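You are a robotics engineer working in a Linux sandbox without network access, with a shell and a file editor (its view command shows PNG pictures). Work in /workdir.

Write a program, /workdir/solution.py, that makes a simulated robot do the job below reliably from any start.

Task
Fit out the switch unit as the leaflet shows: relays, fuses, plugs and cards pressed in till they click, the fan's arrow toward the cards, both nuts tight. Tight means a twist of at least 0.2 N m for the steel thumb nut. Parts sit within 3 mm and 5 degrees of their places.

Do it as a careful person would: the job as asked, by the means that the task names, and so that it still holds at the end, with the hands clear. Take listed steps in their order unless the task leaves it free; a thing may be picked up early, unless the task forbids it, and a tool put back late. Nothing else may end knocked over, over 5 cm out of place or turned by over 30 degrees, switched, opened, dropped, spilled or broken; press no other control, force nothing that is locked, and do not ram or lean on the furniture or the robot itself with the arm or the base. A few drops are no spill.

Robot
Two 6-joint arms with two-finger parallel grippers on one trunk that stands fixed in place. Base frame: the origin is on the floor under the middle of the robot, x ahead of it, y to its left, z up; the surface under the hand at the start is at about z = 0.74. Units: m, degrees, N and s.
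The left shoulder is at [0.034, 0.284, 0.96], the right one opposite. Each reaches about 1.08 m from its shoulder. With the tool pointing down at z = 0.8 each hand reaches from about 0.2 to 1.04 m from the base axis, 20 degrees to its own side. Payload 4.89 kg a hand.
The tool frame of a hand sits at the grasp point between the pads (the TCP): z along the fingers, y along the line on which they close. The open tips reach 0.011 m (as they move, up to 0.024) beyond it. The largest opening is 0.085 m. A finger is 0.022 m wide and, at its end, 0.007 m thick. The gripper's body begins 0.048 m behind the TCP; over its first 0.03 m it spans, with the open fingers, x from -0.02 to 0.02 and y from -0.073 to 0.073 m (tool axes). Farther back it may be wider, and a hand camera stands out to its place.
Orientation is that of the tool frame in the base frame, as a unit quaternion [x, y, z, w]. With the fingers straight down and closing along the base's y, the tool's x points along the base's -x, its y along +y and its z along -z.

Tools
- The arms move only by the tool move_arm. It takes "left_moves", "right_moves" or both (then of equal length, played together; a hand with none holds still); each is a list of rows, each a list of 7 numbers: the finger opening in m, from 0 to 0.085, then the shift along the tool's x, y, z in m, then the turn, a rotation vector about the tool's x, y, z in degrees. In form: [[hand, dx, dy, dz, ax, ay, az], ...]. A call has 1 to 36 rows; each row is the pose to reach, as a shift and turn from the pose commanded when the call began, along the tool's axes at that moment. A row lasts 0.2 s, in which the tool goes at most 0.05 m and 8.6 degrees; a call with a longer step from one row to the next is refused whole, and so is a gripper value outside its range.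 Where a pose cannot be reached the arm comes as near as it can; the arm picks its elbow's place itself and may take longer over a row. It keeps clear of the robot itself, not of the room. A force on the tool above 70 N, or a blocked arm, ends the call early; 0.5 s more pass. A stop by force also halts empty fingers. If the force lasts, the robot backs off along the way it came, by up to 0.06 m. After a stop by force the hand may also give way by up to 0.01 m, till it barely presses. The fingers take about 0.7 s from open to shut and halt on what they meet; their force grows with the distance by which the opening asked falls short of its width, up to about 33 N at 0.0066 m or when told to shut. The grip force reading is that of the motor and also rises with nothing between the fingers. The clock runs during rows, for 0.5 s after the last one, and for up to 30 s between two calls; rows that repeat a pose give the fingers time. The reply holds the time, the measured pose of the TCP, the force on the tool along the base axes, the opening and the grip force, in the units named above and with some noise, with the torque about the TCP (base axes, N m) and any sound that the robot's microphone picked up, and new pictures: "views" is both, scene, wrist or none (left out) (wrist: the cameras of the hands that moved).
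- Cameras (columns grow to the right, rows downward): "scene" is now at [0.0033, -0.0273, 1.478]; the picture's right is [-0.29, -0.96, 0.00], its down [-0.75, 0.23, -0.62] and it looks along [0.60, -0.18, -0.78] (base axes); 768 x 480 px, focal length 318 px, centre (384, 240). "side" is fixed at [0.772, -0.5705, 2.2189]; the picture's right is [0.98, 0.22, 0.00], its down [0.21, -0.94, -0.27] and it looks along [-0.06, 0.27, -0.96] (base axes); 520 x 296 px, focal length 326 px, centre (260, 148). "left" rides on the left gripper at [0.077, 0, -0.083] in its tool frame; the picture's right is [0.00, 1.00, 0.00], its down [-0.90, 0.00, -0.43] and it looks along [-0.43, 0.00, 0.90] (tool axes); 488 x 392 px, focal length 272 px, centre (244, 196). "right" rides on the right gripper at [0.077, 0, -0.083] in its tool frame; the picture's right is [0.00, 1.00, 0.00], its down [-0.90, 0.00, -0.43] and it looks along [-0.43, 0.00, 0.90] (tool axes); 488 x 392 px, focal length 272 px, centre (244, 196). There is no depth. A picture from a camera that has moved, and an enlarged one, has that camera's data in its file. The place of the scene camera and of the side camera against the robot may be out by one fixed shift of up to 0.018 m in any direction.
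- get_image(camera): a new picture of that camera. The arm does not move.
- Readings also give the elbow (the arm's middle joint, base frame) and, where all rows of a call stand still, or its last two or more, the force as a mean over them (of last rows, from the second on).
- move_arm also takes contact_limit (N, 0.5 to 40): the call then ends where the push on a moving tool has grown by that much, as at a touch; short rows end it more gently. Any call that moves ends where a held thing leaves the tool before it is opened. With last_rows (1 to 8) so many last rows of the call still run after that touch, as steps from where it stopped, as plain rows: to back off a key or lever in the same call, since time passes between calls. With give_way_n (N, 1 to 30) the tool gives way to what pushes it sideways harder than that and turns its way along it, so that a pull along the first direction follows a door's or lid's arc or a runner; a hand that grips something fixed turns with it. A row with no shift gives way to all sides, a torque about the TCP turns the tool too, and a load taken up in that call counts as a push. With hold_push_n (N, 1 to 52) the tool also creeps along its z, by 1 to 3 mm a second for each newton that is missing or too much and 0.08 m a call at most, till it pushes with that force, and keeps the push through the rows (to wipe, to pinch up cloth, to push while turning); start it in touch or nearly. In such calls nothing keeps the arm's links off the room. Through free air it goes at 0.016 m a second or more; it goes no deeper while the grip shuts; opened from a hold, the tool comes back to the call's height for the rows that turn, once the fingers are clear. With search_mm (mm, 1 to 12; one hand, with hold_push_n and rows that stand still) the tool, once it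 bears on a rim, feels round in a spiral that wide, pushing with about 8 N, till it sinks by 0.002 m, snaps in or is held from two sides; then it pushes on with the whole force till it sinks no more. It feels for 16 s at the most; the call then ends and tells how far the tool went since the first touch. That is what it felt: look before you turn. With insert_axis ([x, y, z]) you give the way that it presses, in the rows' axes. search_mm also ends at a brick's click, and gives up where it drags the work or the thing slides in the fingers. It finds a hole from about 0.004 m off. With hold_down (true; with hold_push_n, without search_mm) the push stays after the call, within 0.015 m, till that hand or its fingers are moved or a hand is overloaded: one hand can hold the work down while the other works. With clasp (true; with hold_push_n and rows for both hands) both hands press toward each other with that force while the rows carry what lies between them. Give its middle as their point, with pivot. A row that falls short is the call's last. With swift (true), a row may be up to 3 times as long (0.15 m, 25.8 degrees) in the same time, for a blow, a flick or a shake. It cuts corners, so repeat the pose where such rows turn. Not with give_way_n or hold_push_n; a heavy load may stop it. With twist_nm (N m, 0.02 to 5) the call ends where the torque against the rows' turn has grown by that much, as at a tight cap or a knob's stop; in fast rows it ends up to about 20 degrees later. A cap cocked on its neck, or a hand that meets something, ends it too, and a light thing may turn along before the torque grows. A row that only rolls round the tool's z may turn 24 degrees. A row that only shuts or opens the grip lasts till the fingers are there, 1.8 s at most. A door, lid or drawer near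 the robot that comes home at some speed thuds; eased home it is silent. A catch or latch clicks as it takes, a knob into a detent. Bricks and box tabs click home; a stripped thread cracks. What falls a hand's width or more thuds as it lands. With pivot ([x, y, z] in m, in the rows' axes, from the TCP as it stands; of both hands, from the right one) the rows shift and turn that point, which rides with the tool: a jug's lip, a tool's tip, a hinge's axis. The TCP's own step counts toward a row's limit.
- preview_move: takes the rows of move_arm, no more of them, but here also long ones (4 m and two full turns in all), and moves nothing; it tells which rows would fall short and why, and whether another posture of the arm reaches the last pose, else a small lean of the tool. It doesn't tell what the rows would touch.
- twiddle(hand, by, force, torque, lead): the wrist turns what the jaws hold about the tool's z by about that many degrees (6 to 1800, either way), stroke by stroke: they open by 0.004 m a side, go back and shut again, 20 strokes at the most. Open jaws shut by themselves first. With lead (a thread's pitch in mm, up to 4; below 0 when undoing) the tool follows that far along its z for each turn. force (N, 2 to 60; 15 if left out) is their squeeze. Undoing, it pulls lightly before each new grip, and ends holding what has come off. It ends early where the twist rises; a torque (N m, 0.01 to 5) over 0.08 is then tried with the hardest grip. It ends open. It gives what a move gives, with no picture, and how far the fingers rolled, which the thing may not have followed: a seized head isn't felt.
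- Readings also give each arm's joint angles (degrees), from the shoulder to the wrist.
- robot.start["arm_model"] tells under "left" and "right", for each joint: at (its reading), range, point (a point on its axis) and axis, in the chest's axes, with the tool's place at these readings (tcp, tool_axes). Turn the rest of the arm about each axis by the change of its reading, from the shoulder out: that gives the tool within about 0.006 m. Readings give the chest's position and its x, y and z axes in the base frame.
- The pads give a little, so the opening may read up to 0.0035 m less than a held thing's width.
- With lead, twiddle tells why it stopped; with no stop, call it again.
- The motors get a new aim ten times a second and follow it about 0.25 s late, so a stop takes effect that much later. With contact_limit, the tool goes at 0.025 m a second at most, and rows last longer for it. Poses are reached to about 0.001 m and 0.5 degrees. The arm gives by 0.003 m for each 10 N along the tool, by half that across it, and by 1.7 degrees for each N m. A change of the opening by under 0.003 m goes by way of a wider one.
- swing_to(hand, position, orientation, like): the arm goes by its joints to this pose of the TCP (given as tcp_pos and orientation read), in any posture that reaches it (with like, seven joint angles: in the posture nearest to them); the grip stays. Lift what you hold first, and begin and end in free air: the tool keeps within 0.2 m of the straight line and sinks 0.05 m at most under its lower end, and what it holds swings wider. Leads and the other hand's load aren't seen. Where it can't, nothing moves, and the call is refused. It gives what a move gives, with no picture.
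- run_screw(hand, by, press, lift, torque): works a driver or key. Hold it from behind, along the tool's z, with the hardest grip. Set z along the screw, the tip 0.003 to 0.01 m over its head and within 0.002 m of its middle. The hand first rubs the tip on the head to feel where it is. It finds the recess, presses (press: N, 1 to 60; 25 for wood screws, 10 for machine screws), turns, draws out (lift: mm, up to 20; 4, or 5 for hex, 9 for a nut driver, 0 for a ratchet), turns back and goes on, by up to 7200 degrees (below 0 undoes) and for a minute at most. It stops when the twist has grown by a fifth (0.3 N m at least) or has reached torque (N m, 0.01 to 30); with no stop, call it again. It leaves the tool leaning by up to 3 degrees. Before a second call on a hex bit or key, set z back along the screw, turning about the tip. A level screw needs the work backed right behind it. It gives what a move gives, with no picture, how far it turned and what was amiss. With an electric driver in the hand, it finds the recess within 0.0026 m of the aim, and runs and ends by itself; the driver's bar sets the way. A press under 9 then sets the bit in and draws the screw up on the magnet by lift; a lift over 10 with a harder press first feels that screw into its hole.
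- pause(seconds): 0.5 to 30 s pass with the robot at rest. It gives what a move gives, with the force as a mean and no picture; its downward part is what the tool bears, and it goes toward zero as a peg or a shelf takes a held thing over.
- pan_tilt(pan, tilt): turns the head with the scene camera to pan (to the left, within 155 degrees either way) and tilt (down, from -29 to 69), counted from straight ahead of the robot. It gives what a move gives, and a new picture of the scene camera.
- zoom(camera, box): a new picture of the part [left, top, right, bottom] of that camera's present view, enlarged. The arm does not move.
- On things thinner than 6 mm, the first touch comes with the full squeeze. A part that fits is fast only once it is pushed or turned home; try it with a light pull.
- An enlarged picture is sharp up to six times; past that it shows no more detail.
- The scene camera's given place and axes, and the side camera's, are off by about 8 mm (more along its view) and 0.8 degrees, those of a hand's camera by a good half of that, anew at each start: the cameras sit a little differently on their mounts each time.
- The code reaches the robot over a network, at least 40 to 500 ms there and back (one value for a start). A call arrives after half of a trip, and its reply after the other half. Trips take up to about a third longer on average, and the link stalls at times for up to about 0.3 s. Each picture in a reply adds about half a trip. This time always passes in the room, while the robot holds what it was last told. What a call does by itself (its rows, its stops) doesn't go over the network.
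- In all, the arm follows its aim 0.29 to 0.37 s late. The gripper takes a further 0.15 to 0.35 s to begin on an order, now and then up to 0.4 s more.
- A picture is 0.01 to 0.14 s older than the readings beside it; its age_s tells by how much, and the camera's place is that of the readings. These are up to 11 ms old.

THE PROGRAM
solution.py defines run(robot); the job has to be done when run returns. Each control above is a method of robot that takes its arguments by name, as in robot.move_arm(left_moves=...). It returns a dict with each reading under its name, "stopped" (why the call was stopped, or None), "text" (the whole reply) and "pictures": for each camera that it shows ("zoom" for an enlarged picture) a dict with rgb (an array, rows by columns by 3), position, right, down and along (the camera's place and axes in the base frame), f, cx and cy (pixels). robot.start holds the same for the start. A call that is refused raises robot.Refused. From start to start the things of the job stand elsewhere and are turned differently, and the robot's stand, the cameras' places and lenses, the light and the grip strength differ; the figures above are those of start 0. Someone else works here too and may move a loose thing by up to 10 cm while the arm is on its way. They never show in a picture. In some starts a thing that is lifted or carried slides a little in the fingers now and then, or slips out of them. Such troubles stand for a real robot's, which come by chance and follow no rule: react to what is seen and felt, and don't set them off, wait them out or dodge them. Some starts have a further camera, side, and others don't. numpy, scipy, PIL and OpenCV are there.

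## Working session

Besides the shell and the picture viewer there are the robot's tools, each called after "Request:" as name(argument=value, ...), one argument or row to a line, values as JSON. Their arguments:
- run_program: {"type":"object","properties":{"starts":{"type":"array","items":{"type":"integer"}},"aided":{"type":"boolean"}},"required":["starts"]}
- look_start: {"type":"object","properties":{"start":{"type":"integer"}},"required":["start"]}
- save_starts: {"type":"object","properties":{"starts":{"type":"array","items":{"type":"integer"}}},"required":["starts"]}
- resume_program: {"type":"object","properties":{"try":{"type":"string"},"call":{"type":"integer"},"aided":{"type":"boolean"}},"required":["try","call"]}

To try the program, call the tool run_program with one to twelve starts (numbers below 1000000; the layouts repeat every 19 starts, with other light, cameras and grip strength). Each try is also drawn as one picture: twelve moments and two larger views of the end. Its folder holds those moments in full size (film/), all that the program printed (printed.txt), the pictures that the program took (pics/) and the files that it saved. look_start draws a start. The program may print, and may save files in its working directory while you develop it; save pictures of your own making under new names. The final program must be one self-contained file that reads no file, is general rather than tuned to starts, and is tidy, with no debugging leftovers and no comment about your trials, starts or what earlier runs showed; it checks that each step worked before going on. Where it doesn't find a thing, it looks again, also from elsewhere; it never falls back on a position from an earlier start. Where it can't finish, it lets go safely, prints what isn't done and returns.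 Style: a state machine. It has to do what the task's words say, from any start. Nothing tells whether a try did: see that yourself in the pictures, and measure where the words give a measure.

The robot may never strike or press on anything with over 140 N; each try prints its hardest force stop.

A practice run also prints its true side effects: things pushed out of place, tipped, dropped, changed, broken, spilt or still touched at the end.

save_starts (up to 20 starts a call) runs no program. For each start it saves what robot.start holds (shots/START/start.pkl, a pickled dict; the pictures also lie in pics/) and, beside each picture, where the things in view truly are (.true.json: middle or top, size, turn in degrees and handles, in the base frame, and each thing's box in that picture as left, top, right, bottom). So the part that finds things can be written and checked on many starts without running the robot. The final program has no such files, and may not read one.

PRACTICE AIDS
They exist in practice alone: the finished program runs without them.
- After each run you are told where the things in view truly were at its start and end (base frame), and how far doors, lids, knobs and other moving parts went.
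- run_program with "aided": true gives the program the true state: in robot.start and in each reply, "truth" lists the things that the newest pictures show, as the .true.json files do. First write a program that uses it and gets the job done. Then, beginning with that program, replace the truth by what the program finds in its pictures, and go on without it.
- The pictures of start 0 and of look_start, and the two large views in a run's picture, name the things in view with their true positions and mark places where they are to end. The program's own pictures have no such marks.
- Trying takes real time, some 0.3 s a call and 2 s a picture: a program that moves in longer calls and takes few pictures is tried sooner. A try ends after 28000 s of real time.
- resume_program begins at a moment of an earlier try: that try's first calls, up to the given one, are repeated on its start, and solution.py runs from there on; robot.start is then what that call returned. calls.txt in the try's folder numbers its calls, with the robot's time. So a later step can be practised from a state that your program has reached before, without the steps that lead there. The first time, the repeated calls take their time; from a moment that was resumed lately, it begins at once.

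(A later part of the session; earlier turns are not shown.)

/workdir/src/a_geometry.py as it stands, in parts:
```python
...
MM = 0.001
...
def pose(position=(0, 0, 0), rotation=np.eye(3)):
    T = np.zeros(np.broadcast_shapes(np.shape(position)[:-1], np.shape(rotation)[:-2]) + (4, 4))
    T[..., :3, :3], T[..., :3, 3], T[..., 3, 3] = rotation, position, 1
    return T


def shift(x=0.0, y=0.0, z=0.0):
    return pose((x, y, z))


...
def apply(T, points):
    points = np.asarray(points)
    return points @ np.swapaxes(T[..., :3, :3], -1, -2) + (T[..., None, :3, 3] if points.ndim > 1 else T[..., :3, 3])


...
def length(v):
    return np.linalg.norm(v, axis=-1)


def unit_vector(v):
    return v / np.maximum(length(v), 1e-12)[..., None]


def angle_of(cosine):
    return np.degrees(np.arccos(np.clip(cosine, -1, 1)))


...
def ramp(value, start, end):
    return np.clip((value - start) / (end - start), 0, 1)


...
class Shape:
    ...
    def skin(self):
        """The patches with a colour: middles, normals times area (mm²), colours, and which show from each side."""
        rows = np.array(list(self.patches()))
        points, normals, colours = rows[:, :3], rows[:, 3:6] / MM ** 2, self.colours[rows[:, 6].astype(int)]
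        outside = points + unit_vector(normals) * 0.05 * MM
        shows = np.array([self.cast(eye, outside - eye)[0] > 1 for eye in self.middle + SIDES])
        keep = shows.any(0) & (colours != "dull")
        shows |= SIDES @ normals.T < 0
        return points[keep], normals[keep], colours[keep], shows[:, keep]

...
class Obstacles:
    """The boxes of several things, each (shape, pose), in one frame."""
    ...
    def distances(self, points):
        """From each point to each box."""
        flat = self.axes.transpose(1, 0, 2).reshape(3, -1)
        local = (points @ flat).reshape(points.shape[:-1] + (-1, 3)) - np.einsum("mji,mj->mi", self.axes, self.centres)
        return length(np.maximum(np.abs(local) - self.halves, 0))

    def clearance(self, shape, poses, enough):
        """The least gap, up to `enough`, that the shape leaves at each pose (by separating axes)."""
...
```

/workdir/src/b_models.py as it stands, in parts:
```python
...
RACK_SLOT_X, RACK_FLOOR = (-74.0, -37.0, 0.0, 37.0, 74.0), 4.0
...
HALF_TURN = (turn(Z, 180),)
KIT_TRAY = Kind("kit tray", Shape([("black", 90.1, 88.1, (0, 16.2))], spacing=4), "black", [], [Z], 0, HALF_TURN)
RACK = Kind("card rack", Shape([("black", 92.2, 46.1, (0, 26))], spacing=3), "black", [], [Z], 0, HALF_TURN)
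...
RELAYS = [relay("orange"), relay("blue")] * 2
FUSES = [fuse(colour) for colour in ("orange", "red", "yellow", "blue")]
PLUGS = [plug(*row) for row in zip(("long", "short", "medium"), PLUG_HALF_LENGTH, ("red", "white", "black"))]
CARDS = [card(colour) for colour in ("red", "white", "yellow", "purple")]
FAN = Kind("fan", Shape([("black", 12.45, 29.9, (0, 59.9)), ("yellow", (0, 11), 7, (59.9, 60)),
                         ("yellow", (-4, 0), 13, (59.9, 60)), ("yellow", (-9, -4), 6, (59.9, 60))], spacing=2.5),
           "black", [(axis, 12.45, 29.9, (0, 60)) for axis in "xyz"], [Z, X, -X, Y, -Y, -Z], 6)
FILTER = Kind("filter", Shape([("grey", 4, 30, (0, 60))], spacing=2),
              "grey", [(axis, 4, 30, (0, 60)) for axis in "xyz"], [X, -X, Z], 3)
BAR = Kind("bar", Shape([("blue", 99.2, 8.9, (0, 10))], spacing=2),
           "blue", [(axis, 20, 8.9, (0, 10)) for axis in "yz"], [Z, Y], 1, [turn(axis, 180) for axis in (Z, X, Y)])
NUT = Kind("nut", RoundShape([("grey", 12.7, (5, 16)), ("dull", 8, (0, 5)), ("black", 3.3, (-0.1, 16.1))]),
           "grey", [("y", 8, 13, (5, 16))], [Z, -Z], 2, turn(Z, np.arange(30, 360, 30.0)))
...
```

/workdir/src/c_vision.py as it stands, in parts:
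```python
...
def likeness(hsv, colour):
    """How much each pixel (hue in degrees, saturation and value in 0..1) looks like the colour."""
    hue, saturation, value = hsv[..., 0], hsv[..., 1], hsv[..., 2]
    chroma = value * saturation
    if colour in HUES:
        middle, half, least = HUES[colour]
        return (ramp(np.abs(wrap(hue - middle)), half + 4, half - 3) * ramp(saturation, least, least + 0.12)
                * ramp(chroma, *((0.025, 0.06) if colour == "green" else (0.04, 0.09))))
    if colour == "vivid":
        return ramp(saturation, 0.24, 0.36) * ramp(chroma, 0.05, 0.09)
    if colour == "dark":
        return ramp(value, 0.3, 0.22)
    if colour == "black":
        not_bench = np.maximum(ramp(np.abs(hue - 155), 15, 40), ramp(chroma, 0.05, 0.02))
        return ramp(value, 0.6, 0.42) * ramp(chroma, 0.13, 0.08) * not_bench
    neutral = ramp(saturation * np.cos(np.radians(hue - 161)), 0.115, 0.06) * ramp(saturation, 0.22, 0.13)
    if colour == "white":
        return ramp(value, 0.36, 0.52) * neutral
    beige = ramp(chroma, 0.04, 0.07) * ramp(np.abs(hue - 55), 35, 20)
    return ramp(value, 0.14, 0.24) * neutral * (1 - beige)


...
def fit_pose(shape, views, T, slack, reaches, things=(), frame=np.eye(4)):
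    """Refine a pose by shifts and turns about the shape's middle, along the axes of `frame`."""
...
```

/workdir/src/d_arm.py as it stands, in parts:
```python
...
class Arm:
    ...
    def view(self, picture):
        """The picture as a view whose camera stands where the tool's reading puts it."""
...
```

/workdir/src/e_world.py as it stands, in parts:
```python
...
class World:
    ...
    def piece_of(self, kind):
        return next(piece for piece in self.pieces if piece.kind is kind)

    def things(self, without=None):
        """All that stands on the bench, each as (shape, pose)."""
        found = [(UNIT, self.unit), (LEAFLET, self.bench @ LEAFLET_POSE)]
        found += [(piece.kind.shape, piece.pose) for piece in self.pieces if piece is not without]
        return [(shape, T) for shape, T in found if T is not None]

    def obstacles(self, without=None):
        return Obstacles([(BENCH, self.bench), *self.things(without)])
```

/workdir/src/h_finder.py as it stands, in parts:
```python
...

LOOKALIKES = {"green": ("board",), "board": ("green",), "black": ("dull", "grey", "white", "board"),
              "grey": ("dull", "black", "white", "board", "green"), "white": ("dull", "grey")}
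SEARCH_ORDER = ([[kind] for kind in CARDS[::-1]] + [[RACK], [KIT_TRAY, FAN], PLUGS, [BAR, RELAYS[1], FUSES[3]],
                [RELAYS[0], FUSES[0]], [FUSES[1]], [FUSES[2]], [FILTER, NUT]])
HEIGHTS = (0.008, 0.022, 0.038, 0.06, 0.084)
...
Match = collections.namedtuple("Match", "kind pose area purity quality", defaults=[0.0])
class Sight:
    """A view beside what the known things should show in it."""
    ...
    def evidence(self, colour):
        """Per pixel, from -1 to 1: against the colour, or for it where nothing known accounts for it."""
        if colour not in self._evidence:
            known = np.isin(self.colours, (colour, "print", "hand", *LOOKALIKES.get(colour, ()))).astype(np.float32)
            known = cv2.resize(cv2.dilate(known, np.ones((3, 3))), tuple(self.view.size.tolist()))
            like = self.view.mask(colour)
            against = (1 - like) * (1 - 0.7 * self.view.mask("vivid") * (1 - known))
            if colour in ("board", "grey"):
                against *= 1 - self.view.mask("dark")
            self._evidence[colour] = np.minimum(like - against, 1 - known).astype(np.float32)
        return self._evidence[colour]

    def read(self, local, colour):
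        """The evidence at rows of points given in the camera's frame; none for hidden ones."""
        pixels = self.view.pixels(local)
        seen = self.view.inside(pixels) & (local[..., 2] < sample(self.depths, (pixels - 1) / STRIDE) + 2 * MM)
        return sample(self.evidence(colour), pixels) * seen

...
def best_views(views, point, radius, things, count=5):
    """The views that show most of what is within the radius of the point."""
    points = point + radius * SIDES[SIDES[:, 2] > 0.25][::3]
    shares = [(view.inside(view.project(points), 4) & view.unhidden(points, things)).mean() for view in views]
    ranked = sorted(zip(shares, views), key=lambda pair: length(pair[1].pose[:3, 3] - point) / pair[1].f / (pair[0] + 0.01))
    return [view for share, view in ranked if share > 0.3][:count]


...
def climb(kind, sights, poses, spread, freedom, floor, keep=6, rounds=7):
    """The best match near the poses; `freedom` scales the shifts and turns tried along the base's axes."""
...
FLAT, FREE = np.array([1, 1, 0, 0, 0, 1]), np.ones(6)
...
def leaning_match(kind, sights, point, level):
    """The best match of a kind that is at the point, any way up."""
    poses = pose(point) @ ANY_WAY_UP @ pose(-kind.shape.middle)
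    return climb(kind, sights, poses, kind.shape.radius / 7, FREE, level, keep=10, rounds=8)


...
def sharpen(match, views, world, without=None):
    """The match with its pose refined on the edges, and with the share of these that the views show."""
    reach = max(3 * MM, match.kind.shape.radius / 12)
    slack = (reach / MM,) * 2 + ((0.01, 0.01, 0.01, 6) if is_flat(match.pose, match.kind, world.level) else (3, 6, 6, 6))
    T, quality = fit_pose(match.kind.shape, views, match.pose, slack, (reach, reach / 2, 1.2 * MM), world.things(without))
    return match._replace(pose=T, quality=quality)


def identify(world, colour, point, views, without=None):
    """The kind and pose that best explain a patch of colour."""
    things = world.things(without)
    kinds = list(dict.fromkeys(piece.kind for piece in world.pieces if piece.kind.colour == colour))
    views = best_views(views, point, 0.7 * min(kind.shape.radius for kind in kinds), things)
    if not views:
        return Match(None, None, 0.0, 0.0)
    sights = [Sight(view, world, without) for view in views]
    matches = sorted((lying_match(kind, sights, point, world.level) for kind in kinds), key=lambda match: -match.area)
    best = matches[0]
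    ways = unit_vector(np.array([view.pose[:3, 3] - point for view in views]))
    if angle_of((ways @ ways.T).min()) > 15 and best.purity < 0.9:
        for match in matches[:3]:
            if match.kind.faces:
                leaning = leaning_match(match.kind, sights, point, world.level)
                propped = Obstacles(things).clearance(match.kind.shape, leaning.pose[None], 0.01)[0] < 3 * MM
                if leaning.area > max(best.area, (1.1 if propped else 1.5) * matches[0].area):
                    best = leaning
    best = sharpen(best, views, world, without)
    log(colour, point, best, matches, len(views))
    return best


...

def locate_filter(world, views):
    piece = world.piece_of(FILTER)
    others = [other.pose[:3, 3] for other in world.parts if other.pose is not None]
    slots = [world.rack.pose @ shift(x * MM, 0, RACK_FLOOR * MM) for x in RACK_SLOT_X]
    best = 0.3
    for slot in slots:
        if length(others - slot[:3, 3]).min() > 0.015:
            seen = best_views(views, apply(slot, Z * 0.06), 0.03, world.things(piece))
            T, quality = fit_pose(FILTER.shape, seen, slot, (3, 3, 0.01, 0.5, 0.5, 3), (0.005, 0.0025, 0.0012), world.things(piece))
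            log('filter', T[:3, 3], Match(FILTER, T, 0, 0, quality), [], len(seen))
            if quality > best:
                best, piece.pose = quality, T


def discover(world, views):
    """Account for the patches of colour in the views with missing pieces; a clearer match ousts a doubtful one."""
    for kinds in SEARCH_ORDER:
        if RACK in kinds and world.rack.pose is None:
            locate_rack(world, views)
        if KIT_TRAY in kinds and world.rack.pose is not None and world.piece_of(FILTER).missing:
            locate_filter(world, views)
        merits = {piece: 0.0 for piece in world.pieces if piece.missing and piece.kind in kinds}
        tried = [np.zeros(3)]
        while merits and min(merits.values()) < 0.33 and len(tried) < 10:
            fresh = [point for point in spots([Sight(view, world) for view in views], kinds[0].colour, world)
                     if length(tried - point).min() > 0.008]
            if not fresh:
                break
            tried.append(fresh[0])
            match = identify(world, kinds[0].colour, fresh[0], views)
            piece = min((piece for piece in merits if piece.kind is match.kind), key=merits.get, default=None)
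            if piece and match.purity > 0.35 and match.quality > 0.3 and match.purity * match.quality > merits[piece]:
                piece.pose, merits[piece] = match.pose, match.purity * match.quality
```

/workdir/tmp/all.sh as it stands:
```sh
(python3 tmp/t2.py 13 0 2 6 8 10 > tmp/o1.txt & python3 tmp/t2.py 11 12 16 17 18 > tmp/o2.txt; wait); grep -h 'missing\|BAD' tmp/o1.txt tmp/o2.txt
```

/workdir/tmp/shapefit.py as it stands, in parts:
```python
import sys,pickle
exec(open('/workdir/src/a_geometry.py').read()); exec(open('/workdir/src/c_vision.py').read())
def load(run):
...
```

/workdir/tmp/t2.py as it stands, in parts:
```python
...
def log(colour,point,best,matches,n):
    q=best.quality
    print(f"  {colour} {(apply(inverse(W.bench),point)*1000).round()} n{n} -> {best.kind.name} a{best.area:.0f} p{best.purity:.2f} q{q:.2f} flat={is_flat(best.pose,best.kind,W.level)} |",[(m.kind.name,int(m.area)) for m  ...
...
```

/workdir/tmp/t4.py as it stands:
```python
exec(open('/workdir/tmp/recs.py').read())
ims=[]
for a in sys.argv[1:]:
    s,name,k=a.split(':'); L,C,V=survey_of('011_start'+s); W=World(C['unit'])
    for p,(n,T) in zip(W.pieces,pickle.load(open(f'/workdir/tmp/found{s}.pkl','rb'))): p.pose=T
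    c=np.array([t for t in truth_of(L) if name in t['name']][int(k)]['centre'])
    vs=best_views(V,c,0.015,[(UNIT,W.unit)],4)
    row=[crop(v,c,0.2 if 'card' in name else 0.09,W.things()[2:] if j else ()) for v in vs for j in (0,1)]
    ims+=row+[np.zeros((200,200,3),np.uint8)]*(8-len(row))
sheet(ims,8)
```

View /workdir/tmp/a.png

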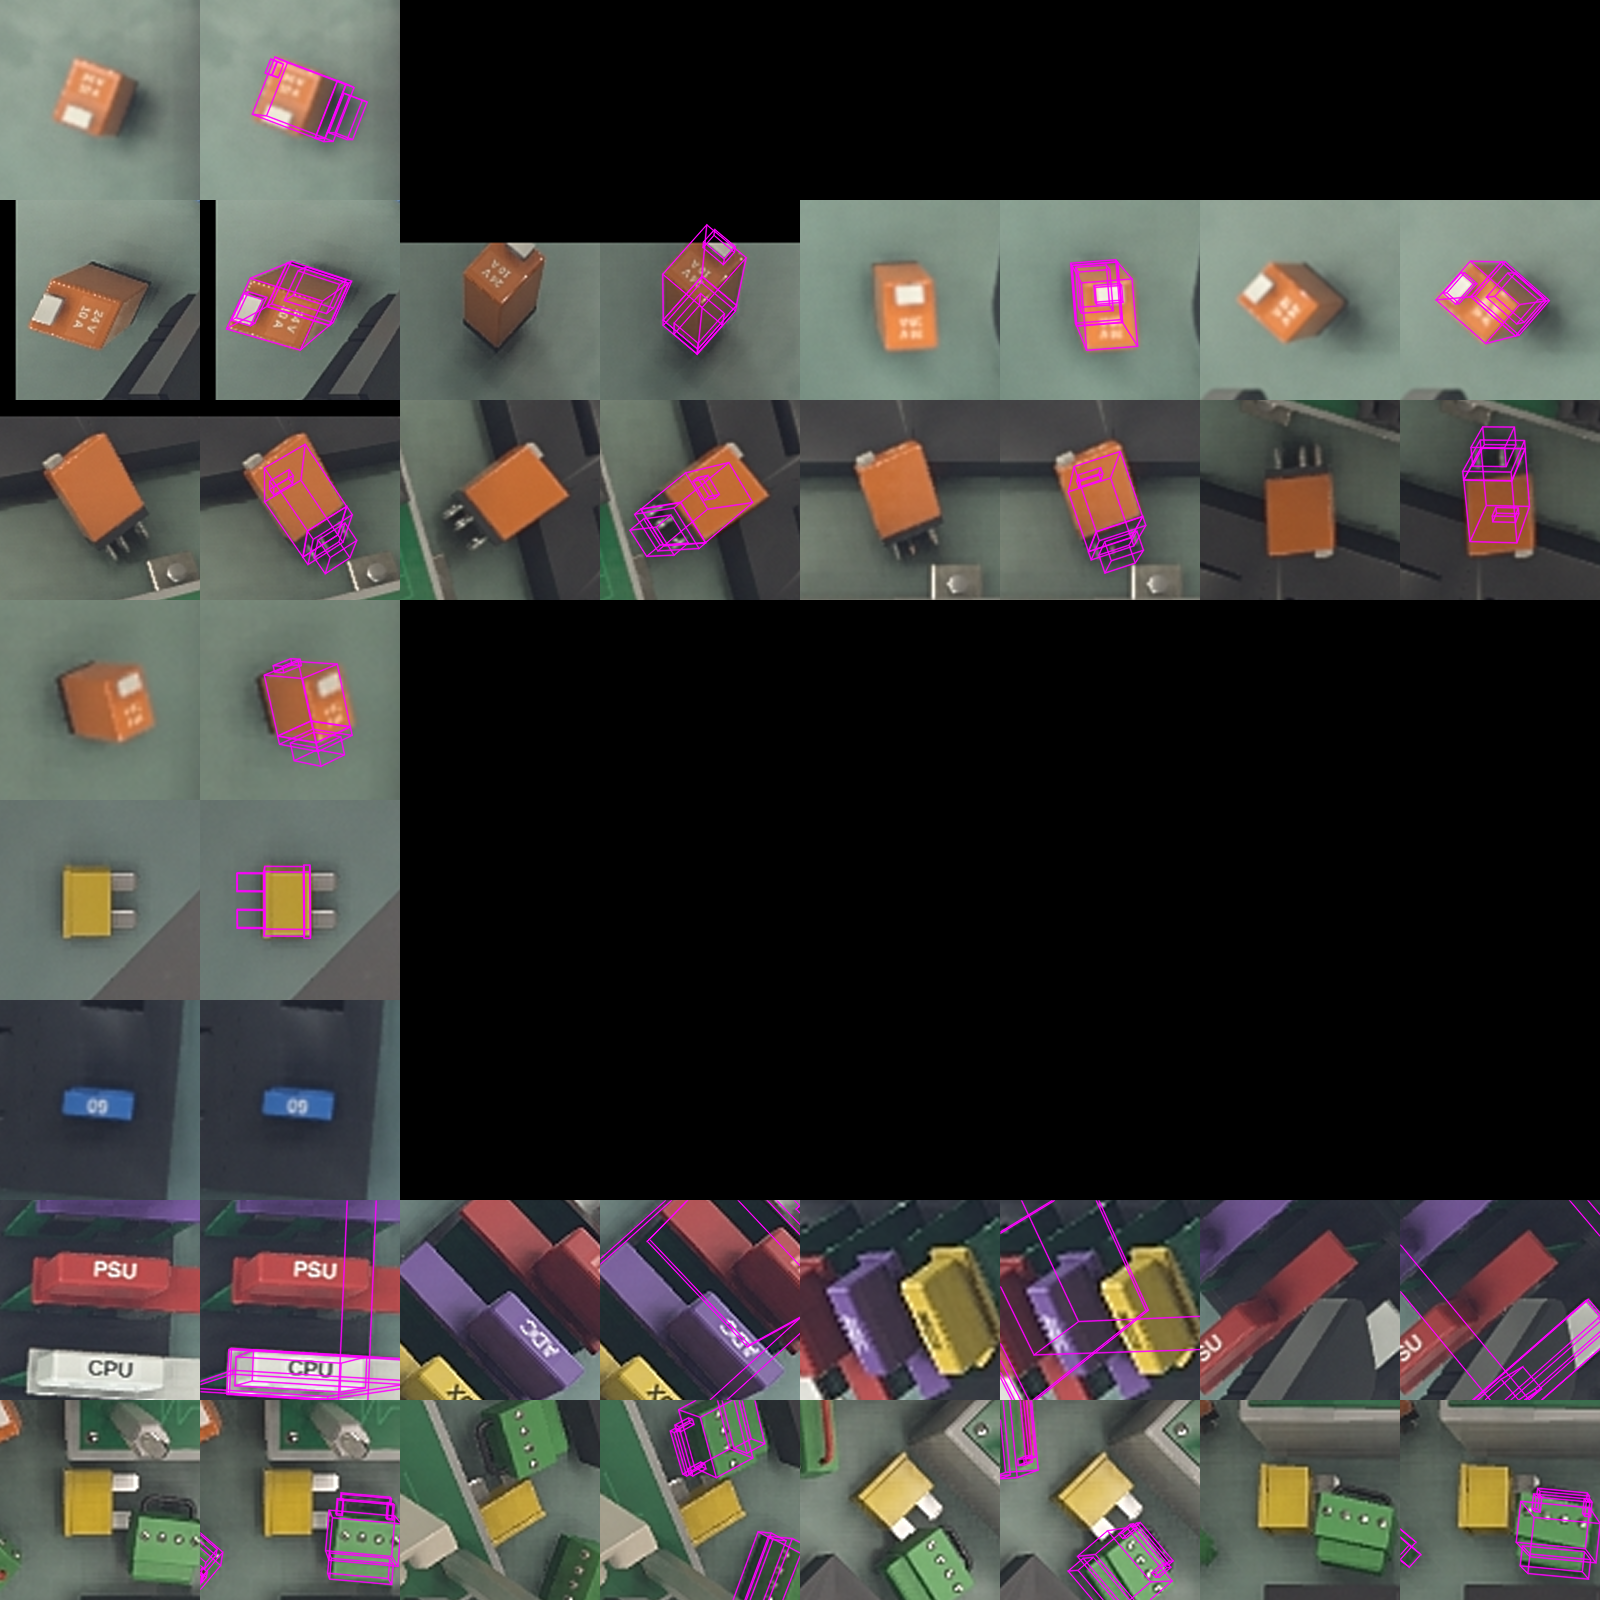

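```bash
cd /workdir; python3 - <<'E'
p='src/a_geometry.py'; s=open(p).read()
s=s.replace('''keep = shows.any(0) & (colours != "dull")''','''keep = shows.any(0) & ~np.isin(colours, ("dull", "board"))''')
s=s.replace('"""The patches with a colour:','"""The patches with a clear colour:')
open(p,'w').write(s)
p='src/c_vision.py'; s=open(p).read()
s=s.replace('''    beige = ramp(chroma, 0.04, 0.07) * ramp(np.abs(hue - 55), 35, 20)
''','''    beige = ramp(saturation, 0.085, 0.125) * ramp(value, 0.42, 0.55) * ramp(np.abs(hue - 55), 28, 16)
''')
open(p,'w').write(s)
p='src/h_finder.py'; s=open(p).read()
s=s.replace('''            if colour in ("board", "grey"):''','''            if colour == "grey":''')
s=s.replace(''' "board": ("green",),''','')
s=s.replace('''SEARCH_ORDER = ([[kind] for kind in CARDS[::-1]] + [[RACK], [KIT_TRAY, FAN], PLUGS, [BAR, RELAYS[1], FUSES[3]],
                [RELAYS[0], FUSES[0]], [FUSES[1]], [FUSES[2]], [FILTER, NUT]])''','''SEARCH_ORDER = ([CARDS[3]], [CARDS[2]], [CARDS[0]], [RACK, KIT_TRAY, FAN], PLUGS, [BAR, RELAYS[1], FUSES[3]],
                [RELAYS[0], FUSES[0]], [FUSES[1]], [FUSES[2]], [CARDS[1]], [FILTER, NUT])''')
a=s.index('    best = matches[0]\n'); b=s.index('    best = sharpen(best')
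s=s[:a]+'''    best, obstacles = matches[0], Obstacles(things)
    ways = unit_vector(np.array([view.pose[:3, 3] - point for view in views]))
    if angle_of((ways @ ways.T).min()) > 15:
        for kind in [match.kind for match in matches[:3] if match.kind.faces]:
            if kind.shape.radius + 0.005 > obstacles.distances(point).min() or best.purity < 0.6:
                leaning = leaning_match(kind, sights, point, world.level)
                propped = obstacles.clearance(kind.shape, leaning.pose[None], 0.01)[0] < 3 * MM
                if leaning.area > max(best.area, (1.07 if propped else 1.6) * matches[0].area):
                    best = leaning
'''+s[b:]
a=s.index('def locate_filter'); b=s.index('def discover')
s=s[:a]+'''def read_rack(world, views):
    """Look for the missing cards and the filter in the rack's free slots."""
    for piece in [piece for piece in world.parts if piece.missing and piece.kind in (*CARDS, FILTER)][::-1]:
        others = [other.pose[:3, 3] for other in world.parts if other.pose is not None] + [np.zeros(3)]
        found = []
        for slot in [world.rack.pose @ shift(x * MM, 0, RACK_FLOOR * MM) for x in RACK_SLOT_X]:
            seen = best_views(views, apply(slot, Z * 0.07), 0.03, world.things())
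            if seen and length(others - slot[:3, 3]).min() > 0.015:
                match = Match(piece.kind, slot, 0.0, 0.5)
                if piece.kind is not FILTER:
                    both = np.array([slot, slot @ HALF_TURN[0]])
                    match = climb(piece.kind, [Sight(view, world) for view in seen], both, 2 * MM, FLAT, world.level)
                T, quality = fit_pose(piece.kind.shape, seen, match.pose, (3, 3, 0.01, 0.5, 0.5, 3),
                                      (0.005, 0.0025, 0.0012), world.things())
                log('slot', T[:3, 3], match._replace(quality=quality), [], len(seen))
                found += [(match.purity * quality, T)] if match.purity > 0.35 and quality > 0.3 else []
        piece.pose = max(found, key=lambda pair: pair[0], default=(0, None))[1]


'''+s[b:]
s=s.replace('if piece.missing and piece.kind in (*CARDS, FILTER)][::-1]:','if piece.missing and piece.kind in (*CARDS, FILTER)]:')
s=s.replace('''        if KIT_TRAY in kinds and world.rack.pose is not None and world.piece_of(FILTER).missing:
            locate_filter(world, views)
''','''        if RACK in kinds and world.rack.pose is not None:
            read_rack(world, views)
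''')
s=s.replace("keep=8)","keep=12)")
open(p,'w').write(s)
E
sh tmp/all.sh
```

```text
13 missing [] 31.701340198516846
  BAD white plug-in card white card [-1.   0.4  0.8] 1 1 68 -110.0
0 missing [] 37.43648147583008
  BAD blue retaining bar bar [-6.9 -5.6  0.6] 0 0 -143 36.0
  BAD blue relay blue relay [-5.9  8.9  0.3] 90 90 81 -95.0
  BAD blue blade fuse blue fuse [ 1.1  2.  -3.6] 88 69 78 -84.0
2 missing ['blue fuse'] 30.902498722076416
  BAD blue blade fuse orange fuse [  27.6 -159.7  -18.3] 88 0 -30 -95.0
6 missing ['purple card', 'nut', 'nut'] 25.77623414993286
  BAD orange relay orange relay [  1.9  -0.3 -11.6] 90 0 178 -20.0
  BAD red blade fuse red fuse [ 0.8  1.2 -4.5] 88 106 -21 -24.0
  BAD white plug-in card white card [-1.5 -0.4  1.1] 0 1 92 -88.0
8 missing [] 28.241410493850708
  BAD yellow blade fuse yellow fuse [ 8.6 -8.4  0.2] 88 88 -44 -45.0
10 missing [] 21.39170789718628
  BAD orange relay orange relay [13.3 -4.6 -8.8] 90 0 -157 -155.0
11 missing [] 37.382771253585815
12 missing [] 42.37190389633179
  BAD yellow blade fuse yellow fuse [ 7.2 -8.  -3.7] 88 70 -64 -81.0
  BAD long link plug long plug [-2.8  0.3 -2.2] 166 0 -167 -167.0
  BAD white plug-in card white card [-0.2 -1.3 -0.1] 0 1 94 -86.0
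16 missing [] 24.17531943321228
17 missing [] 26.293887615203857
  BAD orange relay orange relay [  7.8   5.1 -12.7] 90 0 -169 104.0
18 missing [] 27.27904748916626
  BAD medium link plug medium plug [ 0.4  0.5 -2.6] 90 90 -174 172.0
```

```bash
cd /workdir; grep -h -B40 '^6 miss' tmp/o1.txt | grep 'purple\|white\|slot\|grey\|rack ' | cut -c1-170; grep -h -B40 '^13 miss' tmp/o1.txt | grep 'slot'; python3 tmp/t4.py "13:white:0" "6:white:0" "0:retaining:0" "0:blue relay:0" "0:blue relay:1" "12:long:0" "18:medium:0"
```

```text
  grey [487. 120.  28.] n2 -> filter a4 p0.11 q0.03 flat=False | [('filter', -70), ('nut', -104)] 29.0
  grey [ 141. -194.   16.] n5 -> nut a2044 p0.77 q0.62 flat=True | [('nut', 2044), ('filter', -384)] 29.7
  grey [-201.  208.   84.] n1 -> filter a822 p0.96 q0.22 flat=True | [('filter', 821), ('nut', 232)] 30.2
  grey [ 222. -276.   15.] n5 -> nut a1547 p0.60 q0.61 flat=True | [('nut', 1547), ('filter', -3509)] 30.9
  purple [291.  41.  74.] n2 -> purple card a1004 p0.44 q0.18 flat=True | [('purple card', 1004)] 2.2
  rack [329.  58.   0.] n2 -> card rack a15082 p0.66 q0.54 flat=True | [] 5.5
  slot [293.  57.   4.] n3 -> white card a-1331 p-0.72 q0.21 flat=True | [] 5.6
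  slot [367.  58.   4.] n1 -> white card a1257 p0.98 q0.60 flat=True | [] 5.6
  slot [399.  64.   4.] n2 -> white card a-689 p-0.54 q0.26 flat=True | [] 5.7
  slot [293.  58.   4.] n3 -> purple card a1911 p0.57 q0.30 flat=True | [] 5.7
  slot [391.  58.   4.] n2 -> purple card a-1555 p-0.98 q0.15 flat=True | [] 5.8
  slot [294.  57.   4.] n3 -> filter a0 p0.50 q0.19 flat=False | [] 5.8
  slot [403.  61.   4.] n2 -> filter a0 p0.50 q0.74 flat=False | [] 5.9
  grey [ 537. -209.   37.] n1 -> filter a218 p0.09 q0.09 flat=True | [('filter', 218), ('nut', -36)] 21.9
  grey [364. 219.  37.] n1 -> filter a1568 p0.42 q0.44 flat=True | [('filter', 1567), ('nut', -121)] 22.4
  grey [606. 239.  38.] n1 -> filter a342 p0.78 q0.12 flat=True | [('filter', 342), ('nut', 120)] 23.0
  grey [-358. -136.   49.] n1 -> nut a63 p0.62 q0.30 flat=True | [('nut', 62), ('filter', -37)] 23.4
  grey [340. 102.  60.] n2 -> filter a1284 p0.62 q0.32 flat=False | [('filter', 1020), ('nut', 0)] 24.4
  grey [349.  86.  84.] n2 -> filter a1246 p0.79 q0.28 flat=False | [('filter', 36), ('nut', 0)] 25.4
6 missing ['purple card', 'nut', 'nut'] 25.77623414993286
  slot [381.  -2.   4.] n1 -> white card a1269 p0.96 q0.46 flat=True | [] 5.0
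  slot [414. -20.   4.] n1 -> white card a-863 p-0.97 q0.14 flat=True | [] 5.0
  slot [416. -14.   4.] n1 -> filter a0 p0.50 q0.71 flat=False | [] 5.1
```

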